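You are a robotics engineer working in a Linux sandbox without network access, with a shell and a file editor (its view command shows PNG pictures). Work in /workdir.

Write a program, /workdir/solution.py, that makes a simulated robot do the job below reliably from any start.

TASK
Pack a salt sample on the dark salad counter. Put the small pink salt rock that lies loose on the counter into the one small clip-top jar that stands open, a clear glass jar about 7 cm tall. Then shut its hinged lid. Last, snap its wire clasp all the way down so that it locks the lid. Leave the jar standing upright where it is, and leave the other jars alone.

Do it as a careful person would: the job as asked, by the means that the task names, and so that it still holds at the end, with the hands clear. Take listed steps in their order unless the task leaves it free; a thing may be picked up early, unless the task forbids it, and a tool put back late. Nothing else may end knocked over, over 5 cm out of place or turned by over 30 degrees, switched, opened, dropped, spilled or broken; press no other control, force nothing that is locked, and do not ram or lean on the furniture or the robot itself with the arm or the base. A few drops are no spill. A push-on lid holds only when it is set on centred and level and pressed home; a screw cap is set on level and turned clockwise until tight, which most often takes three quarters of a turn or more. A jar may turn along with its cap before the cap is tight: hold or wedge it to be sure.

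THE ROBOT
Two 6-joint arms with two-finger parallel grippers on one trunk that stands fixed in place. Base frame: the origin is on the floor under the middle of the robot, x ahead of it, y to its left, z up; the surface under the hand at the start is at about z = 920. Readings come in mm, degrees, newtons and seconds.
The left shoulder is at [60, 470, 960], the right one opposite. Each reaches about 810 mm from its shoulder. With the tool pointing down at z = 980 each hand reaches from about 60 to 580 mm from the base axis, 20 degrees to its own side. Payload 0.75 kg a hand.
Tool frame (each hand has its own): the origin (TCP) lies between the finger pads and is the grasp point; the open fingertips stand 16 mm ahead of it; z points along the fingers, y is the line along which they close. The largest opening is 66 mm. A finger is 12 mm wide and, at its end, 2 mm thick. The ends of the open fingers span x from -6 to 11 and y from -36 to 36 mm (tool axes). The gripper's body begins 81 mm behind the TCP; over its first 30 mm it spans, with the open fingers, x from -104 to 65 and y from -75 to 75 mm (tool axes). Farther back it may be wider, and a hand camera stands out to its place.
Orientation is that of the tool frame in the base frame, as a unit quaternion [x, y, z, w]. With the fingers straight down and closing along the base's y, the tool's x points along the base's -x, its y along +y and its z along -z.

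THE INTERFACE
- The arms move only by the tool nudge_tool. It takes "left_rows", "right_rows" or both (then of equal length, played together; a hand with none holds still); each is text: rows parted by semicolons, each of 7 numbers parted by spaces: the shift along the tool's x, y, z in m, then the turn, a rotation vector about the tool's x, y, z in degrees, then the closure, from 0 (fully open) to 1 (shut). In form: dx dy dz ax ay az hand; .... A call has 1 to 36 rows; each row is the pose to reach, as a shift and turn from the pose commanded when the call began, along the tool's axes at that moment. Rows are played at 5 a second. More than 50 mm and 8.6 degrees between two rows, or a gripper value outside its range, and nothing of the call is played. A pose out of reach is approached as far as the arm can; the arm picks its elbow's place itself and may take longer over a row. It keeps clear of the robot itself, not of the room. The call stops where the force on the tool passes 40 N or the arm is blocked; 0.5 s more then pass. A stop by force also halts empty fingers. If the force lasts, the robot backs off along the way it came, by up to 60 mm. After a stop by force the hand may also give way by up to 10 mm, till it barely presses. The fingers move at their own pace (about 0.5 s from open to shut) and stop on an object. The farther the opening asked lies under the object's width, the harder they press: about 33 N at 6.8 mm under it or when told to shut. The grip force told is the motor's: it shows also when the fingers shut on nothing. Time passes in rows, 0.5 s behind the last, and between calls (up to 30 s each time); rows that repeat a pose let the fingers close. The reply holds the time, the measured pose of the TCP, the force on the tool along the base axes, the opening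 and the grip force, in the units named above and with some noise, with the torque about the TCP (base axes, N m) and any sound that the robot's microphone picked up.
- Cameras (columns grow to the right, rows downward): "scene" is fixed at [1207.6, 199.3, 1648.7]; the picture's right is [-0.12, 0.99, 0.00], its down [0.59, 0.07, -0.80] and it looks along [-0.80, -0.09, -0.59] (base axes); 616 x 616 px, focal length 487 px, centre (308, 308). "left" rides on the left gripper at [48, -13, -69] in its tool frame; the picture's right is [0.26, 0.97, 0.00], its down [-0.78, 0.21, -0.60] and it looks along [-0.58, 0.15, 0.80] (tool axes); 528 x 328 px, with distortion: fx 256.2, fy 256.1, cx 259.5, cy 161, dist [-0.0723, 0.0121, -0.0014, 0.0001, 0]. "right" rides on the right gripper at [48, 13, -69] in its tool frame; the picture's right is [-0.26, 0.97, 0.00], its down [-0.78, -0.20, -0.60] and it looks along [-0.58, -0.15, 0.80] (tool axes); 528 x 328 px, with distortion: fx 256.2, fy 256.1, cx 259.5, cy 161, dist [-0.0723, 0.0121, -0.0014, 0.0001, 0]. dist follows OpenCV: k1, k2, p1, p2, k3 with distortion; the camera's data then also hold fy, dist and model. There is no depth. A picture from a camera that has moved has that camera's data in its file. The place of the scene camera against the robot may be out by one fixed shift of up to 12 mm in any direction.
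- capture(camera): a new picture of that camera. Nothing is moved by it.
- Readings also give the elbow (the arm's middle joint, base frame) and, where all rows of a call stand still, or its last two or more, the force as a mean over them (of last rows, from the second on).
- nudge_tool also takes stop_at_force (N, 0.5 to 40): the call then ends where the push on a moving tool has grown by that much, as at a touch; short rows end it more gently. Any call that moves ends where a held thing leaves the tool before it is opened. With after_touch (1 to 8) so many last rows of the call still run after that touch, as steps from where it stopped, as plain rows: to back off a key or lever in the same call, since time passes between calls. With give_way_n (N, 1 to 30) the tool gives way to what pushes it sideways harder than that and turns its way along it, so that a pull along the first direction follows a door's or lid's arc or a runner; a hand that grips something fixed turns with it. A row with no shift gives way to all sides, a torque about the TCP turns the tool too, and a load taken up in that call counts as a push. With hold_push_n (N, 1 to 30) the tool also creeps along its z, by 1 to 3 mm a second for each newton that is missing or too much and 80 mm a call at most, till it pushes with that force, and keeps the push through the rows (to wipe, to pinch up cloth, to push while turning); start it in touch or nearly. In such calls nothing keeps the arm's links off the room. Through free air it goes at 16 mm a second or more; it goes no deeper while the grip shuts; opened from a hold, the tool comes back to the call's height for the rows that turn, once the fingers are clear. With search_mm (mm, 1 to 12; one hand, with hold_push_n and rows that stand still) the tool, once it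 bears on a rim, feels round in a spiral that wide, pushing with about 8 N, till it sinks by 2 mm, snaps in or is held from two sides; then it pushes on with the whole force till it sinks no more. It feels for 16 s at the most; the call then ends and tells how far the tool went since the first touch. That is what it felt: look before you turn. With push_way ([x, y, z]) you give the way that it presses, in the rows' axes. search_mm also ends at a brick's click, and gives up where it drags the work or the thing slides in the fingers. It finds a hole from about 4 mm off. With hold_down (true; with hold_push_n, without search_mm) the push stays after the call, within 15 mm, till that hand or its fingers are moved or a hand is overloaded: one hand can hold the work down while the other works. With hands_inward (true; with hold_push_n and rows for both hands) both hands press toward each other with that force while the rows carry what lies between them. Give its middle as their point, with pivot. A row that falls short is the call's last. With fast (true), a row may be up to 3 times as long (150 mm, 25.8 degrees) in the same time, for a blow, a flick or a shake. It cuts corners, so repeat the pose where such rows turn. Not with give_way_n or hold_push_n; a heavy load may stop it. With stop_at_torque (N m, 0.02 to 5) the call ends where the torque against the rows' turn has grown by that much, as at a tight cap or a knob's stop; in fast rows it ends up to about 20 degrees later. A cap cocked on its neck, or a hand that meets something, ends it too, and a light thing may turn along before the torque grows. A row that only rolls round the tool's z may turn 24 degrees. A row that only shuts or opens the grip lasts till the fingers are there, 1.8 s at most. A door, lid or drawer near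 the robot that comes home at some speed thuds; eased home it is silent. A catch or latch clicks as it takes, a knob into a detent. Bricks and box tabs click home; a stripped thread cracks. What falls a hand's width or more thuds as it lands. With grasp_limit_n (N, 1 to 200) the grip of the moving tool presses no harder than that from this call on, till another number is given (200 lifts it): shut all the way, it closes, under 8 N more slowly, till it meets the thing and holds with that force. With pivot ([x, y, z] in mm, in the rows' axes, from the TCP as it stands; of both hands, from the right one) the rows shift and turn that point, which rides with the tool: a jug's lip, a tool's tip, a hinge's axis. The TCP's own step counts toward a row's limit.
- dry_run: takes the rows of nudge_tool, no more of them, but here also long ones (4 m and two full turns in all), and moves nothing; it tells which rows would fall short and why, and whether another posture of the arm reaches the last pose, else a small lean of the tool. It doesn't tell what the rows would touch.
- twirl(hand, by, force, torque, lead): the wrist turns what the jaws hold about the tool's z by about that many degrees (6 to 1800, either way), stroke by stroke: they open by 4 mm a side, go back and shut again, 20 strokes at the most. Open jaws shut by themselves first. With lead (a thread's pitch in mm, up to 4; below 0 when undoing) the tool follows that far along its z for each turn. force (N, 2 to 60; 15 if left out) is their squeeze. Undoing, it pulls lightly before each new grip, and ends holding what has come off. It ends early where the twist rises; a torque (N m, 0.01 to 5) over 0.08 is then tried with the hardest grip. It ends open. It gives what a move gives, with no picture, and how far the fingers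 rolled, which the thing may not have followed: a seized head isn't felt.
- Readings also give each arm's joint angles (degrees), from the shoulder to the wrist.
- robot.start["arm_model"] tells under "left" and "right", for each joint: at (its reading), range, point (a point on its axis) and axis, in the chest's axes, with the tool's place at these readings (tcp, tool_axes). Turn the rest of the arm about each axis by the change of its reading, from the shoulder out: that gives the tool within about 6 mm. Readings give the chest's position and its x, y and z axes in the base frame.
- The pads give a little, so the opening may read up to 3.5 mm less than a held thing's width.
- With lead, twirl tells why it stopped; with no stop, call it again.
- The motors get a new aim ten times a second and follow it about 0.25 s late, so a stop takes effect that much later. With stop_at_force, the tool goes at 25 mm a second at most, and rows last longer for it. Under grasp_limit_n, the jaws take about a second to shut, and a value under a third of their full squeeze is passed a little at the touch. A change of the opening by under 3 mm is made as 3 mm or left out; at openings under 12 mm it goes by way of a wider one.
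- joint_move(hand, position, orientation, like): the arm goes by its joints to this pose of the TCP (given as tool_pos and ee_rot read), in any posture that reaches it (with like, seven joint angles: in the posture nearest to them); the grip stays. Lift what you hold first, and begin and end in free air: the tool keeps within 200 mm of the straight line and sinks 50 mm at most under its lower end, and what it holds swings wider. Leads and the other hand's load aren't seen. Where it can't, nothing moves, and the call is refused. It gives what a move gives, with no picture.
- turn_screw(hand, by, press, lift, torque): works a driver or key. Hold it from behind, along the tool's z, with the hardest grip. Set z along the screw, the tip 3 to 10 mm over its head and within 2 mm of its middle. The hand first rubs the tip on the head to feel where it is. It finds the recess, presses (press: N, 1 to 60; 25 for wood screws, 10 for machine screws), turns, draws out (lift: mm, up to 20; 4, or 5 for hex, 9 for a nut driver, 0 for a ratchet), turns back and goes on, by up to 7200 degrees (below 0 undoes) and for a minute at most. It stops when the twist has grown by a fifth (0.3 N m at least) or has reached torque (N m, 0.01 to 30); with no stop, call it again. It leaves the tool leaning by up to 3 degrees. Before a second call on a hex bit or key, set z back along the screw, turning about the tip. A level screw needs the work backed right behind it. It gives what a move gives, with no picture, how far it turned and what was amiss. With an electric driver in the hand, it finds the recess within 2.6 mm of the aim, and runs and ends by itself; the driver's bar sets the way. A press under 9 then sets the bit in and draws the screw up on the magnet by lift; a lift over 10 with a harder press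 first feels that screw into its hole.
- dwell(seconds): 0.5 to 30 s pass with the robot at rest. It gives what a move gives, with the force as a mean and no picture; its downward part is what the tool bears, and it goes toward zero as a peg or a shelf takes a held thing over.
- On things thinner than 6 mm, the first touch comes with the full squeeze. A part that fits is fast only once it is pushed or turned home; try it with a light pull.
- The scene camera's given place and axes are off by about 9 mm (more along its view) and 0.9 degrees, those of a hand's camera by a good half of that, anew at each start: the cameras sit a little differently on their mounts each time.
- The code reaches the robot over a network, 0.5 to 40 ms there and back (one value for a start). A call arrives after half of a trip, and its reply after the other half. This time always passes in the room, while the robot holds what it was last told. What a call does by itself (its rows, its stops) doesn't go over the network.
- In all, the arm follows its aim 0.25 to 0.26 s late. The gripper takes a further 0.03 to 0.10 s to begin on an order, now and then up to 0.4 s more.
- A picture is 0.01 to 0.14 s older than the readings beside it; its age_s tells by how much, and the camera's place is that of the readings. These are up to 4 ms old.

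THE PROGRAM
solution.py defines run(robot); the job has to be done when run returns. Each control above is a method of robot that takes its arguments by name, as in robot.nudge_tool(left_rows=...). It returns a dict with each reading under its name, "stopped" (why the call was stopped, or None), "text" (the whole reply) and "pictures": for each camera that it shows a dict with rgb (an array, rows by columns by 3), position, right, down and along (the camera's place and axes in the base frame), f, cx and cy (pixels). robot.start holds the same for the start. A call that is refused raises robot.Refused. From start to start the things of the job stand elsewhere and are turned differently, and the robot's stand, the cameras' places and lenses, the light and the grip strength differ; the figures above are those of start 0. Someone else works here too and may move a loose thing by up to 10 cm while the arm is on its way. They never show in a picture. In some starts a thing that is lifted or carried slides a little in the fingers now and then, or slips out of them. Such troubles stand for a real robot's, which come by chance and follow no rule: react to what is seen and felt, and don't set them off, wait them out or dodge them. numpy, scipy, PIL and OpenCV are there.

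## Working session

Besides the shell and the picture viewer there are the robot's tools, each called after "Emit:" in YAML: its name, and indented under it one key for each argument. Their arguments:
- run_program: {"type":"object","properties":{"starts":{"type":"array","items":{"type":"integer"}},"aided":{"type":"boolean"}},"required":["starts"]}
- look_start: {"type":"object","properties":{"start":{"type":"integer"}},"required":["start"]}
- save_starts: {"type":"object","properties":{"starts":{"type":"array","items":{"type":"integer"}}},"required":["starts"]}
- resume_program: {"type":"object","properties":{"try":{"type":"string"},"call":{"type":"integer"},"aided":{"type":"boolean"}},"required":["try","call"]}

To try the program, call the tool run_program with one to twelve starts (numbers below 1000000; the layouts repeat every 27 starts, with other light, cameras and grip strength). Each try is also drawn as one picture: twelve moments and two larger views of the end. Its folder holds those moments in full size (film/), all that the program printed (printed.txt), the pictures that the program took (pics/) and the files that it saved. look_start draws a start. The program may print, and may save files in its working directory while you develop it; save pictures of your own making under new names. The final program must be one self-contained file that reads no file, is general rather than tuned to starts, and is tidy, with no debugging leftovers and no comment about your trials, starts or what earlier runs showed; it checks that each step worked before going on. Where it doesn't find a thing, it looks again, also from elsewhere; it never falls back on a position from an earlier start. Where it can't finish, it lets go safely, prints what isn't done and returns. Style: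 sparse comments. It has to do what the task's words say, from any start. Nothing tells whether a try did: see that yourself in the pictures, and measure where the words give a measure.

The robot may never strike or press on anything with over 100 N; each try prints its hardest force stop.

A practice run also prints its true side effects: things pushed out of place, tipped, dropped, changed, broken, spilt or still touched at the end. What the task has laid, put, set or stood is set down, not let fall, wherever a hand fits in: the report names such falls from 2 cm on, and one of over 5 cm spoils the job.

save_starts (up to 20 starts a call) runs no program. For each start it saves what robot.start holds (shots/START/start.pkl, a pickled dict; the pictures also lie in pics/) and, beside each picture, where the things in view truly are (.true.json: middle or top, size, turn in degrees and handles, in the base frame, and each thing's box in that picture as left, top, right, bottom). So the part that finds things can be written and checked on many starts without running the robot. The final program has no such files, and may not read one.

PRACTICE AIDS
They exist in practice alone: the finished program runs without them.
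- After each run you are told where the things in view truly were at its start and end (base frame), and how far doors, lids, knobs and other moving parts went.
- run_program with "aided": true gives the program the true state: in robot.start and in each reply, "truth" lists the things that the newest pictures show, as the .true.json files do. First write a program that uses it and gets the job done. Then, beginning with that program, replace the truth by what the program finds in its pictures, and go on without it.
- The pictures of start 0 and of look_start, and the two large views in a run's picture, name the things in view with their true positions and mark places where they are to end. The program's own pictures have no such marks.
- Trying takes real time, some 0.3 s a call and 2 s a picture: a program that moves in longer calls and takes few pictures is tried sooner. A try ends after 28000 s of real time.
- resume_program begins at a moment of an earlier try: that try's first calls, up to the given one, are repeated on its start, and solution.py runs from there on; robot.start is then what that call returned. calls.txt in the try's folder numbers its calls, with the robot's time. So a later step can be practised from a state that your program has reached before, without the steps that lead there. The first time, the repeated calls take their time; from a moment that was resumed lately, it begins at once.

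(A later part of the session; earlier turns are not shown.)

Emit:
run_program:
  starts: [300012,300013,300014,300015,300016,300017,300018,300019,300020,300021,300022,300023]

```text
start 300012: the program ran to its end; ended at 199 s after 100 calls; force stops 0; side effects: none; picture: runs/055_start300012/film.png
truly, at the start (base frame, mm): small pink salt rock middle [472.0, 187.0, 930.0], turned -47.0 degrees; clip-top jar middle [369.0, -30.0, 952.0], turned 14.0 degrees; clip-top jar lid middle [354.0, 29.0, 1017.0], turned to 125.0 degrees (shut 0.0, open 125.0); clip-top jar clasp middle [384.0, -86.0, 954.0], turned to 100.0 degrees (shut 0.0, open 100.0); clump of cucumber slices middle [373.0, -327.0, 1017.0], turned -159.0 degrees; big cork lid middle [390.0, -374.0, 1125.0], turned 87.0 degrees; clump of cucumber slices middle [341.0, -366.0, 1017.0], turned -99.0 degrees; clump of cucumber slices middle [350.0, -344.0, 979.0], turned -126.0 degrees; clump of cucumber slices middle [396.0, -324.0, 979.0], turned 174.0 degrees; clump of cucumber slices middle [368.0, -329.0, 941.0], turned -153.0 degrees; big pickle jar middle [390.0, -374.0, 1016.0], turned 87.0 degrees; clump of cucumber slices middle [345.0, -394.0, 979.0], turned -66.0 degrees; clump of cucumber slices middle [359.0, -413.0, 1017.0], turned -39.0 degrees; clump of cucumber slices middle [418.0, -332.0, 941.0], turned 147.0 degrees; clump of cucumber slices middle [341.0, -371.0, 941.0], turned -93.0 degrees; clump of cucumber slices middle [408.0, -421.0, 1017.0], turned 21.0 degrees
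truly, at the end (base frame, mm): small pink salt rock middle [373.0, -45.0, 935.0], turned -40.0 degrees; clip-top jar middle [372.0, -33.0, 952.0], turned 14.0 degrees; clip-top jar lid middle [372.0, -33.0, 995.0], turned to -0.0 degrees (shut 0.0, open 125.0); clip-top jar clasp middle [382.0, -74.0, 983.0], turned to 0.0 degrees (shut 0.0, open 100.0); big cork lid middle [390.0, -374.0, 1125.0], turned 87.0 degrees; clump of cucumber slices middle [359.0, -413.0, 1017.0], turned -39.0 degrees; clump of cucumber slices middle [341.0, -366.0, 1017.0], turned -99.0 degrees; clump of cucumber slices middle [408.0, -421.0, 1017.0], turned 21.0 degrees; clump of cucumber slices middle [373.0, -327.0, 1017.0], turned -159.0 degrees; clump of cucumber slices middle [345.0, -394.0, 979.0], turned -66.0 degrees; big pickle jar middle [390.0, -374.0, 1016.0], turned 87.0 degrees; clump of cucumber slices middle [385.0, -424.0, 979.0], turned -6.0 degrees; clump of cucumber slices middle [350.0, -344.0, 979.0], turned -126.0 degrees; clump of cucumber slices middle [431.0, -403.0, 979.0], turned 54.0 degrees; clump of cucumber slices middle [396.0, -324.0, 979.0], turned 174.0 degrees; clump of cucumber slices middle [341.0, -371.0, 941.0], turned -93.0 degrees
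truly, parts that move: clip-top jar lid turns from 0 (shut) to 125 (open) degrees: 125 at the start, -0 to 125 on the way, -0 at the end; clip-top jar clasp turns from 0 (shut) to 100 (open) degrees: 100 at the start, -0 to 100 on the way, 0 at the end

start 300013: the program ran to its end; ended at 204 s after 109 calls; force stops 0; side effects: none; picture: runs/055_start300013/film.png
truly, at the start (base frame, mm): small pink salt rock middle [383.0, 254.0, 936.0], turned 5.0 degrees; clip-top jar middle [408.0, 91.0, 958.0], turned -6.0 degrees; clip-top jar lid middle [413.0, 152.0, 1023.0], turned to 125.0 degrees (shut 0.0, open 125.0); clip-top jar clasp middle [402.0, 34.0, 960.0], turned to 100.0 degrees (shut 0.0, open 100.0); clump of cucumber slices middle [450.0, -351.0, 1023.0], turned -30.0 degrees; big cork lid middle [475.0, -308.0, 1131.0], turned 96.0 degrees; clump of cucumber slices middle [425.0, -308.0, 1023.0], turned -90.0 degrees; clump of cucumber slices middle [433.0, -335.0, 985.0], turned -57.0 degrees; clump of cucumber slices middle [500.0, -351.0, 1023.0], turned 30.0 degrees; clump of cucumber slices middle [478.0, -358.0, 985.0], turned 3.0 degrees; clump of cucumber slices middle [430.0, -285.0, 985.0], turned -117.0 degrees; clump of cucumber slices middle [455.0, -354.0, 947.0], turned -24.0 degrees; big pickle jar middle [475.0, -308.0, 1022.0], turned 96.0 degrees; clump of cucumber slices middle [450.0, -265.0, 1023.0], turned -150.0 degrees; clump of cucumber slices middle [425.0, -313.0, 947.0], turned -84.0 degrees; clump of cucumber slices middle [525.0, -308.0, 1023.0], turned 90.0 degrees
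truly, at the end (base frame, mm): small pink salt rock middle [411.0, 94.0, 941.0], turned 5.0 degrees; clip-top jar middle [412.0, 90.0, 958.0], turned 3.0 degrees; clip-top jar lid middle [412.0, 90.0, 1000.0], turned to -0.0 degrees (shut 0.0, open 125.0); clip-top jar clasp middle [414.0, 48.0, 989.0], turned to 0.0 degrees (shut 0.0, open 100.0); big cork lid middle [475.0, -308.0, 1131.0], turned 96.0 degrees; clump of cucumber slices middle [450.0, -351.0, 1023.0], turned -30.0 degrees; clump of cucumber slices middle [425.0, -308.0, 1023.0], turned -90.0 degrees; clump of cucumber slices middle [433.0, -335.0, 985.0], turned -57.0 degrees; clump of cucumber slices middle [500.0, -351.0, 1023.0], turned 30.0 degrees; clump of cucumber slices middle [450.0, -265.0, 1023.0], turned -150.0 degrees; clump of cucumber slices middle [430.0, -285.0, 985.0], turned -117.0 degrees; clump of cucumber slices middle [478.0, -358.0, 985.0], turned 3.0 degrees; big pickle jar middle [475.0, -308.0, 1022.0], turned 96.0 degrees; clump of cucumber slices middle [425.0, -313.0, 947.0], turned -84.0 degrees; clump of cucumber slices middle [455.0, -354.0, 947.0], turned -24.0 degrees; clump of cucumber slices middle [525.0, -308.0, 1023.0], turned 90.0 degrees
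truly, parts that move: clip-top jar lid turns from 0 (shut) to 125 (open) degrees: 125 at the start, -0 to 125 on the way, -0 at the end; clip-top jar clasp turns from 0 (shut) to 100 (open) degrees: 100 at the start, -0 to 100 on the way, 0 at the end
trying again: the fingers missed the clasp

start 300014: the program ran to its end; ended at 158 s after 86 calls; force stops 0; side effects: none; picture: runs/055_start300014/film.png
truly, at the start (base frame, mm): small pink salt rock middle [614.0, 416.0, 933.0], turned -155.0 degrees; clip-top jar middle [424.0, 197.0, 955.0], turned -45.0 degrees; clip-top jar lid middle [467.0, 240.0, 1020.0], turned to 125.0 degrees (shut 0.0, open 125.0); clip-top jar clasp middle [384.0, 156.0, 957.0], turned to 100.0 degrees (shut 0.0, open 100.0); clump of cucumber slices middle [545.0, -332.0, 1020.0], turned -36.0 degrees; clump of cucumber slices middle [530.0, -314.0, 982.0], turned -63.0 degrees; big cork lid middle [574.0, -291.0, 1128.0], turned 90.0 degrees; clump of cucumber slices middle [571.0, -341.0, 982.0], turned -3.0 degrees; clump of cucumber slices middle [594.0, -337.0, 1020.0], turned 24.0 degrees; clump of cucumber slices middle [549.0, -334.0, 944.0], turned -30.0 degrees; clump of cucumber slices middle [524.0, -291.0, 944.0], turned -90.0 degrees; big pickle jar middle [574.0, -291.0, 1019.0], turned 90.0 degrees; clump of cucumber slices middle [554.0, -246.0, 1020.0], turned -156.0 degrees; clump of cucumber slices middle [599.0, -335.0, 944.0], turned 30.0 degrees; clump of cucumber slices middle [616.0, -319.0, 982.0], turned 57.0 degrees; clump of cucumber slices middle [624.0, -297.0, 1020.0], turned 84.0 degrees
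truly, at the end (base frame, mm): small pink salt rock middle [416.0, 192.0, 938.0], turned -166.0 degrees; clip-top jar middle [424.0, 195.0, 955.0], turned -46.0 degrees; clip-top jar lid middle [424.0, 195.0, 998.0], turned to -0.0 degrees (shut 0.0, open 125.0); clip-top jar clasp middle [393.0, 166.0, 986.0], turned to 0.0 degrees (shut 0.0, open 100.0); big cork lid middle [574.0, -291.0, 1128.0], turned 90.0 degrees; clump of cucumber slices middle [545.0, -332.0, 1020.0], turned -36.0 degrees; clump of cucumber slices middle [525.0, -286.0, 1020.0], turned -96.0 degrees; clump of cucumber slices middle [530.0, -314.0, 982.0], turned -63.0 degrees; clump of cucumber slices middle [594.0, -337.0, 1020.0], turned 24.0 degrees; clump of cucumber slices middle [533.0, -264.0, 982.0], turned -123.0 degrees; clump of cucumber slices middle [571.0, -341.0, 982.0], turned -3.0 degrees; clump of cucumber slices middle [554.0, -246.0, 1020.0], turned -156.0 degrees; clump of cucumber slices middle [524.0, -291.0, 944.0], turned -90.0 degrees; big pickle jar middle [574.0, -291.0, 1019.0], turned 90.0 degrees; clump of cucumber slices middle [549.0, -334.0, 944.0], turned -30.0 degrees; clump of cucumber slices middle [624.0, -297.0, 1020.0], turned 84.0 degrees
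truly, parts that move: clip-top jar lid turns from 0 (shut) to 125 (open) degrees: 125 at the start, -0 to 125 on the way, -0 at the end; clip-top jar clasp turns from 0 (shut) to 100 (open) degrees: 100 at the start, -0 to 100 on the way, 0 at the end

start 300015: the program ran to its end; ended at 150 s after 90 calls; force stops 0; side effects: none; picture: runs/055_start300015/film.png
truly, at the start (base frame, mm): small pink salt rock middle [287.0, 303.0, 932.0], turned -147.0 degrees; clip-top jar middle [367.0, 207.0, 953.0], turned 106.0 degrees; clip-top jar lid middle [309.0, 190.0, 1018.0], turned to 125.0 degrees (shut 0.0, open 125.0); clip-top jar clasp middle [422.0, 223.0, 955.0], turned to 100.0 degrees (shut 0.0, open 100.0); big cork lid middle [458.0, -298.0, 1126.0], turned 93.0 degrees; clump of cucumber slices middle [408.0, -295.0, 1018.0], turned -93.0 degrees; clump of cucumber slices middle [415.0, -323.0, 980.0], turned -60.0 degrees; clump of cucumber slices middle [481.0, -342.0, 1018.0], turned 27.0 degrees; clump of cucumber slices middle [458.0, -348.0, 980.0], turned 0.0 degrees; clump of cucumber slices middle [435.0, -343.0, 942.0], turned -27.0 degrees; big pickle jar middle [458.0, -298.0, 1017.0], turned 93.0 degrees; clump of cucumber slices middle [414.0, -273.0, 980.0], turned -120.0 degrees; clump of cucumber slices middle [435.0, -253.0, 1018.0], turned -153.0 degrees; clump of cucumber slices middle [408.0, -301.0, 942.0], turned -87.0 degrees; clump of cucumber slices middle [508.0, -300.0, 1018.0], turned 87.0 degrees; clump of cucumber slices middle [501.0, -323.0, 980.0], turned 60.0 degrees
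truly, at the end (base frame, mm): small pink salt rock middle [365.0, 204.0, 937.0], turned -123.0 degrees; clip-top jar middle [370.0, 206.0, 953.0], turned 107.0 degrees; clip-top jar lid middle [370.0, 206.0, 996.0], turned to -0.0 degrees (shut 0.0, open 125.0); clip-top jar clasp middle [410.0, 218.0, 984.0], turned to 0.0 degrees (shut 0.0, open 100.0); big cork lid middle [458.0, -298.0, 1126.0], turned 93.0 degrees; clump of cucumber slices middle [431.0, -340.0, 1018.0], turned -33.0 degrees; clump of cucumber slices middle [408.0, -295.0, 1018.0], turned -93.0 degrees; clump of cucumber slices middle [415.0, -323.0, 980.0], turned -60.0 degrees; clump of cucumber slices middle [481.0, -342.0, 1018.0], turned 27.0 degrees; clump of cucumber slices middle [435.0, -253.0, 1018.0], turned -153.0 degrees; clump of cucumber slices middle [458.0, -348.0, 980.0], turned 0.0 degrees; clump of cucumber slices middle [414.0, -273.0, 980.0], turned -120.0 degrees; big pickle jar middle [458.0, -298.0, 1017.0], turned 93.0 degrees; clump of cucumber slices middle [435.0, -343.0, 942.0], turned -27.0 degrees; clump of cucumber slices middle [408.0, -301.0, 942.0], turned -87.0 degrees; clump of cucumber slices middle [508.0, -300.0, 1018.0], turned 87.0 degrees
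truly, parts that move: clip-top jar lid turns from 0 (shut) to 125 (open) degrees: 125 at the start, -0 to 125 on the way, -0 at the end; clip-top jar clasp turns from 0 (shut) to 100 (open) degrees: 100 at the start, -0 to 100 on the way, 0 at the end

start 300016: the program ran to its end; ended at 171 s after 94 calls; force stops 0; side effects: none; picture: runs/055_start300016/film.png
truly, at the start (base frame, mm): small pink salt rock middle [502.0, 39.0, 942.0], turned -64.0 degrees; clip-top jar middle [412.0, -86.0, 963.0], turned -87.0 degrees; clip-top jar lid middle [472.0, -83.0, 1028.0], turned to 125.0 degrees (shut 0.0, open 125.0); clip-top jar clasp middle [354.0, -88.0, 965.0], turned to 100.0 degrees (shut 0.0, open 100.0); iced tea dispenser middle [750.0, 510.0, 1122.0], turned 90.0 degrees
truly, at the end (base frame, mm): small pink salt rock middle [393.0, -85.0, 947.0], turned -162.0 degrees; clip-top jar middle [408.0, -85.0, 963.0], turned -89.0 degrees; clip-top jar lid middle [408.0, -85.0, 1006.0], turned to -0.0 degrees (shut 0.0, open 125.0); clip-top jar clasp middle [366.0, -85.0, 994.0], turned to 0.0 degrees (shut 0.0, open 100.0); big cork lid middle [544.0, -619.0, 1136.0], turned 90.0 degrees; clump of cucumber slices middle [494.0, -613.0, 1028.0], turned -96.0 degrees; clump of cucumber slices middle [524.0, -573.0, 1028.0], turned -156.0 degrees; clump of cucumber slices middle [502.0, -591.0, 990.0], turned -123.0 degrees; clump of cucumber slices middle [514.0, -659.0, 1028.0], turned -36.0 degrees; clump of cucumber slices middle [547.0, -569.0, 990.0], turned 177.0 degrees; clump of cucumber slices middle [499.0, -641.0, 990.0], turned -63.0 degrees; clump of cucumber slices middle [573.0, -578.0, 1028.0],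 turned 144.0 degrees; clump of cucumber slices middle [519.0, -575.0, 952.0], turned -150.0 degrees; big pickle jar middle [544.0, -619.0, 1027.0], turned 90.0 degrees; clump of cucumber slices middle [494.0, -618.0, 952.0], turned -90.0 degrees; clump of cucumber slices middle [569.0, -576.0, 952.0], turned 150.0 degrees
truly, parts that move: clip-top jar lid turns from 0 (shut) to 125 (open) degrees: 125 at the start, -0 to 125 on the way, -0 at the end; clip-top jar clasp turns from 0 (shut) to 100 (open) degrees: 100 at the start, 0 to 100 on the way, 0 at the end

start 300017: the program ran to its end; ended at 263 s after 126 calls; force stops 0; side effects: none; picture: runs/055_start300017/film.png
truly, at the start (base frame, mm): small pink salt rock middle [572.0, -43.0, 934.0], turned 138.0 degrees; clip-top jar middle [463.0, -66.0, 956.0], turned -147.0 degrees; clip-top jar lid middle [496.0, -117.0, 1021.0], turned to 125.0 degrees (shut 0.0, open 125.0); clip-top jar clasp middle [432.0, -18.0, 958.0], turned to 100.0 degrees (shut 0.0, open 100.0); iced tea dispenser middle [710.0, 545.0, 1115.0], turned 89.0 degrees
truly, at the end (base frame, mm): small pink salt rock middle [456.0, -55.0, 939.0], turned 166.0 degrees; clip-top jar middle [466.0, -67.0, 956.0], turned -147.0 degrees; clip-top jar lid middle [466.0, -67.0, 998.0], turned to -0.0 degrees (shut 0.0, open 125.0); clip-top jar clasp middle [443.0, -32.0, 987.0], turned to 0.0 degrees (shut 0.0, open 100.0); big cork lid middle [569.0, -671.0, 1129.0], turned 89.0 degrees; clump of cucumber slices middle [519.0, -665.0, 1021.0], turned -97.0 degrees; clump of cucumber slices middle [527.0, -643.0, 983.0], turned -124.0 degrees; clump of cucumber slices middle [544.0, -627.0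, 945.0], turned -151.0 degrees; clump of cucumber slices middle [524.0, -693.0, 983.0], turned -64.0 degrees; clump of cucumber slices middle [538.0, -711.0, 1021.0], turned -37.0 degrees; clump of cucumber slices middle [519.0, -670.0, 945.0], turned -91.0 degrees; big pickle jar middle [569.0, -671.0, 1020.0], turned 89.0 degrees
truly, parts that move: clip-top jar lid turns from 0 (shut) to 125 (open) degrees: 125 at the start, -0 to 125 on the way, -0 at the end; clip-top jar clasp turns from 0 (shut) to 100 (open) degrees: 100 at the start, -0 to 100 on the way, 0 at the end

start 300018: the program ran to its end; ended at 222 s after 104 calls; force stops 0; side effects: none; picture: runs/055_start300018/film.png
truly, at the start (base frame, mm): small pink salt rock middle [563.0, 192.0, 926.0], turned -68.0 degrees; clip-top jar middle [481.0, 16.0, 947.0], turned -161.0 degrees; clip-top jar lid middle [501.0, -41.0, 1012.0], turned to 125.0 degrees (shut 0.0, open 125.0); clip-top jar clasp middle [463.0, 71.0, 949.0], turned to 100.0 degrees (shut 0.0, open 100.0); iced tea dispenser lid middle [609.0, 681.0, 1258.0], turned to -0.0 degrees (shut 0.0, open 125.0); iced tea dispenser middle [637.0, 685.0, 1106.0], turned 97.0 degrees; clump of cucumber slices middle [617.0, -311.0, 1012.0], turned -149.0 degrees; clump of cucumber slices middle [593.0, -355.0, 1012.0], turned -89.0 degrees; wooden block middle [609.0, 681.0, 936.0], turned 97.0 degrees; clump of cucumber slices middle [598.0, -332.0, 974.0], turned -116.0 degrees
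truly, at the end (base frame, mm): small pink salt rock middle [479.0, -6.0, 931.0], turned 154.0 degrees; clip-top jar middle [485.0, 6.0, 947.0], turned -159.0 degrees; clip-top jar lid middle [485.0, 6.0, 990.0], turned to -0.0 degrees (shut 0.0, open 125.0); clip-top jar clasp middle [469.0, 45.0, 978.0], turned to 0.0 degrees (shut 0.0, open 100.0); clump of cucumber slices middle [593.0, -355.0, 1012.0], turned -89.0 degrees; big cork lid middle [643.0, -354.0, 1120.0], turned 97.0 degrees; clump of cucumber slices middle [619.0, -398.0, 1012.0], turned -29.0 degrees; clump of cucumber slices middle [601.0, -382.0, 974.0], turned -56.0 degrees; clump of cucumber slices middle [598.0, -332.0, 974.0], turned -116.0 degrees; clump of cucumber slices middle [617.0, -311.0, 1012.0], turned -149.0 degrees; iced tea dispenser lid middle [609.0, 681.0, 1258.0], turned to -0.0 degrees (shut 0.0, open 125.0); clump of cucumber slices middle [593.0, -360.0, 936.0], turned -83.0 degrees; big pickle jar middle [643.0, -354.0, 1011.0], turned 97.0 degrees; iced tea dispenser middle [637.0, 685.0, 1106.0], turned 97.0 degrees; clump of cucumber slices middle [646.0, -404.0, 974.0], turned 4.0 degrees
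truly, parts that move: clip-top jar lid turns from 0 (shut) to 125 (open) degrees: 125 at the start, -0 to 125 on the way, -0 at the end; clip-top jar clasp turns from 0 (shut) to 100 (open) degrees: 100 at the start, -0 to 100 on the way, 0 at the end; iced tea dispenser lid turns from 0 (shut) to 125 (open) degrees: -0 at the start, -0 to -0 on the way, -0 at the end

start 300019: the program ran to its end; ended at 225 s after 118 calls; force stops 0; side effects: none; picture: runs/055_start300019/film.png
truly, at the start (base frame, mm): small pink salt rock middle [579.0, 213.0, 926.0], turned 47.0 degrees; clip-top jar middle [509.0, -85.0, 947.0], turned -120.0 degrees; clip-top jar lid middle [561.0, -116.0, 1012.0], turned to 125.0 degrees (shut 0.0, open 125.0); clip-top jar clasp middle [459.0, -56.0, 949.0], turned to 100.0 degrees (shut 0.0, open 100.0); clump of cucumber slices middle [414.0, -442.0, 1012.0], turned -101.0 degrees; big cork lid middle [463.0, -452.0, 1120.0], turned 85.0 degrees; clump of cucumber slices middle [424.0, -421.0, 974.0], turned -128.0 degrees; clump of cucumber slices middle [470.0, -402.0, 974.0], turned 172.0 degrees; clump of cucumber slices middle [496.0, -414.0, 1012.0], turned 139.0 degrees; clump of cucumber slices middle [442.0, -406.0, 936.0], turned -155.0 degrees; big pickle jar middle [463.0, -452.0, 1011.0], turned 85.0 degrees; clump of cucumber slices middle [430.0, -489.0, 1012.0], turned -41.0 degrees; clump of cucumber slices middle [492.0, -411.0, 936.0], turned 145.0 degrees; clump of cucumber slices middle [509.0, -433.0, 974.0], turned 112.0 degrees; clump of cucumber slices middle [479.0, -499.0, 1012.0], turned 19.0 degrees
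truly, at the end (base frame, mm): small pink salt rock middle [522.0, -80.0, 929.0], turned 28.0 degrees; clip-top jar middle [508.0, -83.0, 947.0], turned -120.0 degrees; clip-top jar lid middle [508.0, -83.0, 990.0], turned to -0.0 degrees (shut 0.0, open 125.0); clip-top jar clasp middle [472.0, -61.0, 978.0], turned to 0.0 degrees (shut 0.0, open 100.0); big cork lid middle [463.0, -452.0, 1120.0], turned 85.0 degrees; clump of cucumber slices middle [414.0, -442.0, 1012.0], turned -101.0 degrees; clump of cucumber slices middle [430.0, -489.0, 1012.0], turned -41.0 degrees; clump of cucumber slices middle [447.0, -404.0, 1012.0], turned -161.0 degrees; clump of cucumber slices middle [416.0, -470.0, 974.0], turned -68.0 degrees; clump of cucumber slices middle [424.0, -421.0, 974.0], turned -128.0 degrees; big pickle jar middle [463.0, -452.0, 1011.0], turned 85.0 degrees; clump of cucumber slices middle [479.0, -499.0, 1012.0], turned 19.0 degrees; clump of cucumber slices middle [496.0, -414.0, 1012.0], turned 139.0 degrees; clump of cucumber slices middle [456.0, -501.0, 974.0], turned -8.0 degrees; clump of cucumber slices middle [470.0, -402.0, 974.0], turned 172.0 degrees; clump of cucumber slices middle [413.0, -447.0, 936.0], turned -95.0 degrees
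truly, parts that move: clip-top jar lid turns from 0 (shut) to 125 (open) degrees: 125 at the start, -0 to 125 on the way, -0 at the end; clip-top jar clasp turns from 0 (shut) to 100 (open) degrees: 100 at the start, 0 to 100 on the way, 0 at the end

start 300020: the program ran to its end; ended at 186 s after 88 calls; force stops 0; side effects: none; picture: runs/055_start300020/film.png
truly, at the start (base frame, mm): small pink salt rock middle [479.0, 76.0, 936.0], turned -125.0 degrees; clip-top jar middle [429.0, -59.0, 957.0], turned 133.0 degrees; clip-top jar lid middle [384.0, -101.0, 1022.0], turned to 125.0 degrees (shut 0.0, open 125.0); clip-top jar clasp middle [470.0, -20.0, 959.0], turned to 100.0 degrees (shut 0.0, open 100.0); iced tea dispenser middle [690.0, 456.0, 1116.0], turned 94.0 degrees; wooden block middle [662.0, 454.0, 946.0], turned 94.0 degrees; clump of cucumber slices middle [614.0, -438.0, 1022.0], turned -152.0 degrees; clump of cucumber slices middle [588.0, -480.0, 1022.0], turned -92.0 degrees; clump of cucumber slices middle [594.0, -458.0, 984.0], turned -119.0 degrees
truly, at the end (base frame, mm): small pink salt rock middle [411.0, -73.0, 941.0], turned -136.0 degrees; clip-top jar middle [418.0, -71.0, 957.0], turned 133.0 degrees; clip-top jar lid middle [418.0, -71.0, 1000.0], turned to -0.0 degrees (shut 0.0, open 125.0); clip-top jar clasp middle [449.0, -42.0, 988.0], turned to 0.0 degrees (shut 0.0, open 100.0); clump of cucumber slices middle [588.0, -480.0, 1022.0], turned -92.0 degrees; big cork lid middle [638.0, -482.0, 1130.0], turned 94.0 degrees; clump of cucumber slices middle [614.0, -438.0, 1022.0], turned -152.0 degrees; clump of cucumber slices middle [594.0, -458.0, 984.0], turned -119.0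 degrees; clump of cucumber slices middle [611.0, -524.0, 1022.0], turned -32.0 degrees; clump of cucumber slices middle [595.0, -508.0, 984.0], turned -59.0 degrees; clump of cucumber slices middle [588.0, -485.0, 946.0], turned -86.0 degrees; big pickle jar middle [638.0, -482.0, 1021.0], turned 94.0 degrees; clump of cucumber slices middle [637.0, -432.0, 984.0], turned -179.0 degrees; clump of cucumber slices middle [610.0, -440.0, 946.0], turned -146.0 degrees; clump of cucumber slices middle [664.0, -439.0, 1022.0], turned 148.0 degrees
truly, parts that move: clip-top jar lid turns from 0 (shut) to 125 (open) degrees: 125 at the start, -0 to 125 on the way, -0 at the end; clip-top jar clasp turns from 0 (shut) to 100 (open) degrees: 100 at the start, 0 to 100 on the way, 0 at the end

start 300021: the program ran to its end; ended at 239 s after 126 calls; force stops 0; side effects: none; picture: runs/055_start300021/film.png
truly, at the start (base frame, mm): small pink salt rock middle [518.0, -35.0, 936.0], turned 84.0 degrees; clip-top jar middle [494.0, 177.0, 957.0], turned -63.0 degrees; clip-top jar lid middle [549.0, 204.0, 1022.0], turned to 125.0 degrees (shut 0.0, open 125.0); clip-top jar clasp middle [443.0, 151.0, 959.0], turned to 100.0 degrees (shut 0.0, open 100.0); iced tea dispenser tap middle [461.0, -478.0, 1037.0], turned to 0.0 degrees (shut 0.0, open 90.0); iced tea dispenser middle [581.0, -483.0, 1116.0], turned -92.0 degrees; iced tea dispenser lid middle [609.0, -485.0, 1268.0], turned to -0.0 degrees (shut 0.0, open 125.0); wooden block middle [609.0, -485.0, 946.0], turned -92.0 degrees
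truly, at the end (base frame, mm): small pink salt rock middle [483.0, 181.0, 941.0], turned 97.0 degrees; clip-top jar middle [492.0, 174.0, 957.0], turned -65.0 degrees; clip-top jar lid middle [492.0, 174.0, 1000.0], turned to -0.0 degrees (shut 0.0, open 125.0); clip-top jar clasp middle [454.0, 156.0, 988.0], turned to 0.0 degrees (shut 0.0, open 100.0); iced tea dispenser clasp middle [533.0, -481.0, 1256.0], turned to 0.0 degrees (shut 0.0, open 100.0); iced tea dispenser tap middle [461.0, -478.0, 1037.0], turned to 0.0 degrees (shut 0.0, open 90.0); iced tea dispenser lid middle [609.0, -485.0, 1268.0], turned to -0.0 degrees (shut 0.0, open 125.0); iced tea dispenser middle [581.0, -483.0, 1116.0], turned -92.0 degrees; wooden block middle [609.0, -485.0, 946.0], turned -92.0 degrees
truly, parts that move: clip-top jar lid turns from 0 (shut) to 125 (open) degrees: 125 at the start, -0 to 125 on the way, -0 at the end; clip-top jar clasp turns from 0 (shut) to 100 (open) degrees: 100 at the start, -0 to 100 on the way, 0 at the end; iced tea dispenser tap turns from 0 (shut) to 90 (open) degrees: 0 at the start, 0 to 0 on the way, 0 at the end; iced tea dispenser lid turns from 0 (shut) to 125 (open) degrees: -0 at the start, -0 to -0 on the way, -0 at the end; iced tea dispenser clasp turns from 0 (shut) to 100 (open) degrees: 0 at the start, 0 to 0 on the way, 0 at the end
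trying again: the rock is not under the hand
trying again: the rock is not under the hand

start 300022: the program ran to its end; ended at 229 s after 118 calls; force stops 2, the hardest at 40 N; side effects: none; picture: runs/055_start300022/film.png
truly, at the start (base frame, mm): small pink salt rock middle [590.0, 137.0, 933.0], turned 15.0 degrees; clip-top jar middle [452.0, -86.0, 955.0], turned 0.0 degrees; clip-top jar lid middle [452.0, -25.0, 1020.0], turned to 125.0 degrees (shut 0.0, open 125.0); clip-top jar clasp middle [453.0, -144.0, 957.0], turned to 100.0 degrees (shut 0.0, open 100.0); clump of cucumber slices middle [529.0, -442.0, 1020.0], turned -160.0 degrees; clump of cucumber slices middle [496.0, -480.0, 1020.0], turned -100.0 degrees; big cork lid middle [546.0, -489.0, 1128.0], turned 86.0 degrees; clump of cucumber slices middle [506.0, -459.0, 982.0], turned -127.0 degrees; clump of cucumber slices middle [552.0, -440.0, 982.0], turned 173.0 degrees; clump of cucumber slices middle [524.0, -444.0, 944.0], turned -154.0 degrees; clump of cucumber slices middle [578.0, -451.0, 1020.0], turned 140.0 degrees; clump of cucumber slices middle [496.0, -486.0, 944.0], turned -94.0 degrees; big pickle jar middle [546.0, -489.0, 1019.0], turned 86.0 degrees; iced tea dispenser middle [737.0, 492.0, 1114.0], turned 86.0 degrees; clump of cucumber slices middle [574.0, -448.0, 944.0], turned 146.0 degrees; clump of cucumber slices middle [595.0, -498.0, 1020.0], turned 80.0 degrees
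truly, at the end (base frame, mm): small pink salt rock middle [453.0, -96.0, 937.0], turned 151.0 degrees; clip-top jar middle [453.0, -87.0, 955.0], turned 0.0 degrees; clip-top jar lid middle [453.0, -87.0, 997.0], turned to -0.0 degrees (shut 0.0, open 125.0); clip-top jar clasp middle [453.0, -129.0, 986.0], turned to 0.0 degrees (shut 0.0, open 100.0); big cork lid middle [546.0, -489.0, 1128.0], turned 86.0 degrees; clump of cucumber slices middle [496.0, -480.0, 1020.0], turned -100.0 degrees; clump of cucumber slices middle [529.0, -442.0, 1020.0], turned -160.0 degrees; clump of cucumber slices middle [513.0, -527.0, 1020.0], turned -40.0 degrees; clump of cucumber slices middle [506.0, -459.0, 982.0], turned -127.0 degrees; clump of cucumber slices middle [500.0, -509.0, 982.0], turned -67.0 degrees; big pickle jar middle [546.0, -489.0, 1019.0], turned 86.0 degrees; clump of cucumber slices middle [496.0, -486.0, 944.0], turned -94.0 degrees; clump of cucumber slices middle [578.0, -451.0, 1020.0], turned 140.0 degrees; clump of cucumber slices middle [552.0, -440.0, 982.0], turned 173.0 degrees; clump of cucumber slices middle [563.0, -536.0, 1020.0], turned 20.0 degrees; clump of cucumber slices middle [524.0, -444.0, 944.0], turned -154.0 degrees
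truly, parts that move: clip-top jar lid turns from 0 (shut) to 125 (open) degrees: 125 at the start, -0 to 125 on the way, -0 at the end; clip-top jar clasp turns from 0 (shut) to 100 (open) degrees: 100 at the start, -0 to 100 on the way, 0 at the end

start 300023: the program ran to its end; ended at 185 s after 100 calls; force stops 0; side effects: none; picture: runs/055_start300023/film.png
truly, at the start (base frame, mm): small pink salt rock middle [463.0, 405.0, 934.0], turned -142.0 degrees; clip-top jar middle [414.0, 159.0, 956.0], turned 51.0 degrees; clip-top jar lid middle [367.0, 198.0, 1021.0], turned to 125.0 degrees (shut 0.0, open 125.0); clip-top jar clasp middle [459.0, 123.0, 958.0], turned to 100.0 degrees (shut 0.0, open 100.0); clump of cucumber slices middle [446.0, -343.0, 1021.0], turned -32.0 degrees; big cork lid middle [472.0, -301.0, 1129.0], turned 94.0 degrees; clump of cucumber slices middle [495.0, -345.0, 1021.0], turned 28.0 degrees; clump of cucumber slices middle [473.0, -351.0, 983.0], turned 1.0 degrees; clump of cucumber slices middle [450.0, -346.0, 945.0], turned -26.0 degrees; big pickle jar middle [472.0, -301.0, 1020.0], turned 94.0 degrees; clump of cucumber slices middle [429.0, -276.0, 983.0], turned -119.0 degrees; clump of cucumber slices middle [422.0, -304.0, 945.0], turned -86.0 degrees; clump of cucumber slices middle [516.0, -325.0, 983.0], turned 61.0 degrees; clump of cucumber slices middle [500.0, -343.0, 945.0], turned 34.0 degrees; clump of cucumber slices middle [444.0, -259.0, 945.0], turned -146.0 degrees
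truly, at the end (base frame, mm): small pink salt rock middle [410.0, 159.0, 939.0], turned 163.0 degrees; clip-top jar middle [415.0, 158.0, 956.0], turned 53.0 degrees; clip-top jar lid middle [415.0, 158.0, 999.0], turned to -0.0 degrees (shut 0.0, open 125.0); clip-top jar clasp middle [449.0, 132.0, 987.0], turned to 0.0 degrees (shut 0.0, open 100.0); big cork lid middle [472.0, -301.0, 1129.0], turned 94.0 degrees; clump of cucumber slices middle [446.0, -343.0, 1021.0], turned -32.0 degrees; clump of cucumber slices middle [422.0, -299.0, 1021.0], turned -92.0 degrees; clump of cucumber slices middle [429.0, -326.0, 983.0], turned -59.0 degrees; clump of cucumber slices middle [495.0, -345.0, 1021.0], turned 28.0 degrees; clump of cucumber slices middle [449.0, -257.0, 1021.0], turned -152.0 degrees; clump of cucumber slices middle [473.0, -351.0, 983.0], turned 1.0 degrees; clump of cucumber slices middle [429.0, -276.0, 983.0], turned -119.0 degrees; big pickle jar middle [472.0, -301.0, 1020.0], turned 94.0 degrees; clump of cucumber slices middle [422.0, -304.0, 945.0], turned -86.0 degrees; clump of cucumber slices middle [450.0, -346.0, 945.0], turned -26.0 degrees; clump of cucumber slices middle [522.0, -303.0, 1021.0], turned 88.0 degrees
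truly, parts that move: clip-top jar lid turns from 0 (shut) to 125 (open) degrees: 125 at the start, -0 to 125 on the way, -0 at the end; clip-top jar clasp turns from 0 (shut) to 100 (open) degrees: 100 at the start, -0 to 100 on the way, 0 at the end
```

```bash
cd /workdir && wc -l dev/src/*.py && ls runs | tail -15
```

```text
  107 dev/src/1_geometry.py
  344 dev/src/2_vision.py
  119 dev/src/3_belief.py
  242 dev/src/4_arm.py
  310 dev/src/5_cell.py
  525 dev/src/6_job.py
 1647 total
053_start2777
053_start39
054_start189
055_start300012
055_start300013
055_start300014
055_start300015
055_start300016
055_start300017
055_start300018
055_start300019
055_start300020
055_start300021
055_start300022
055_start300023
```

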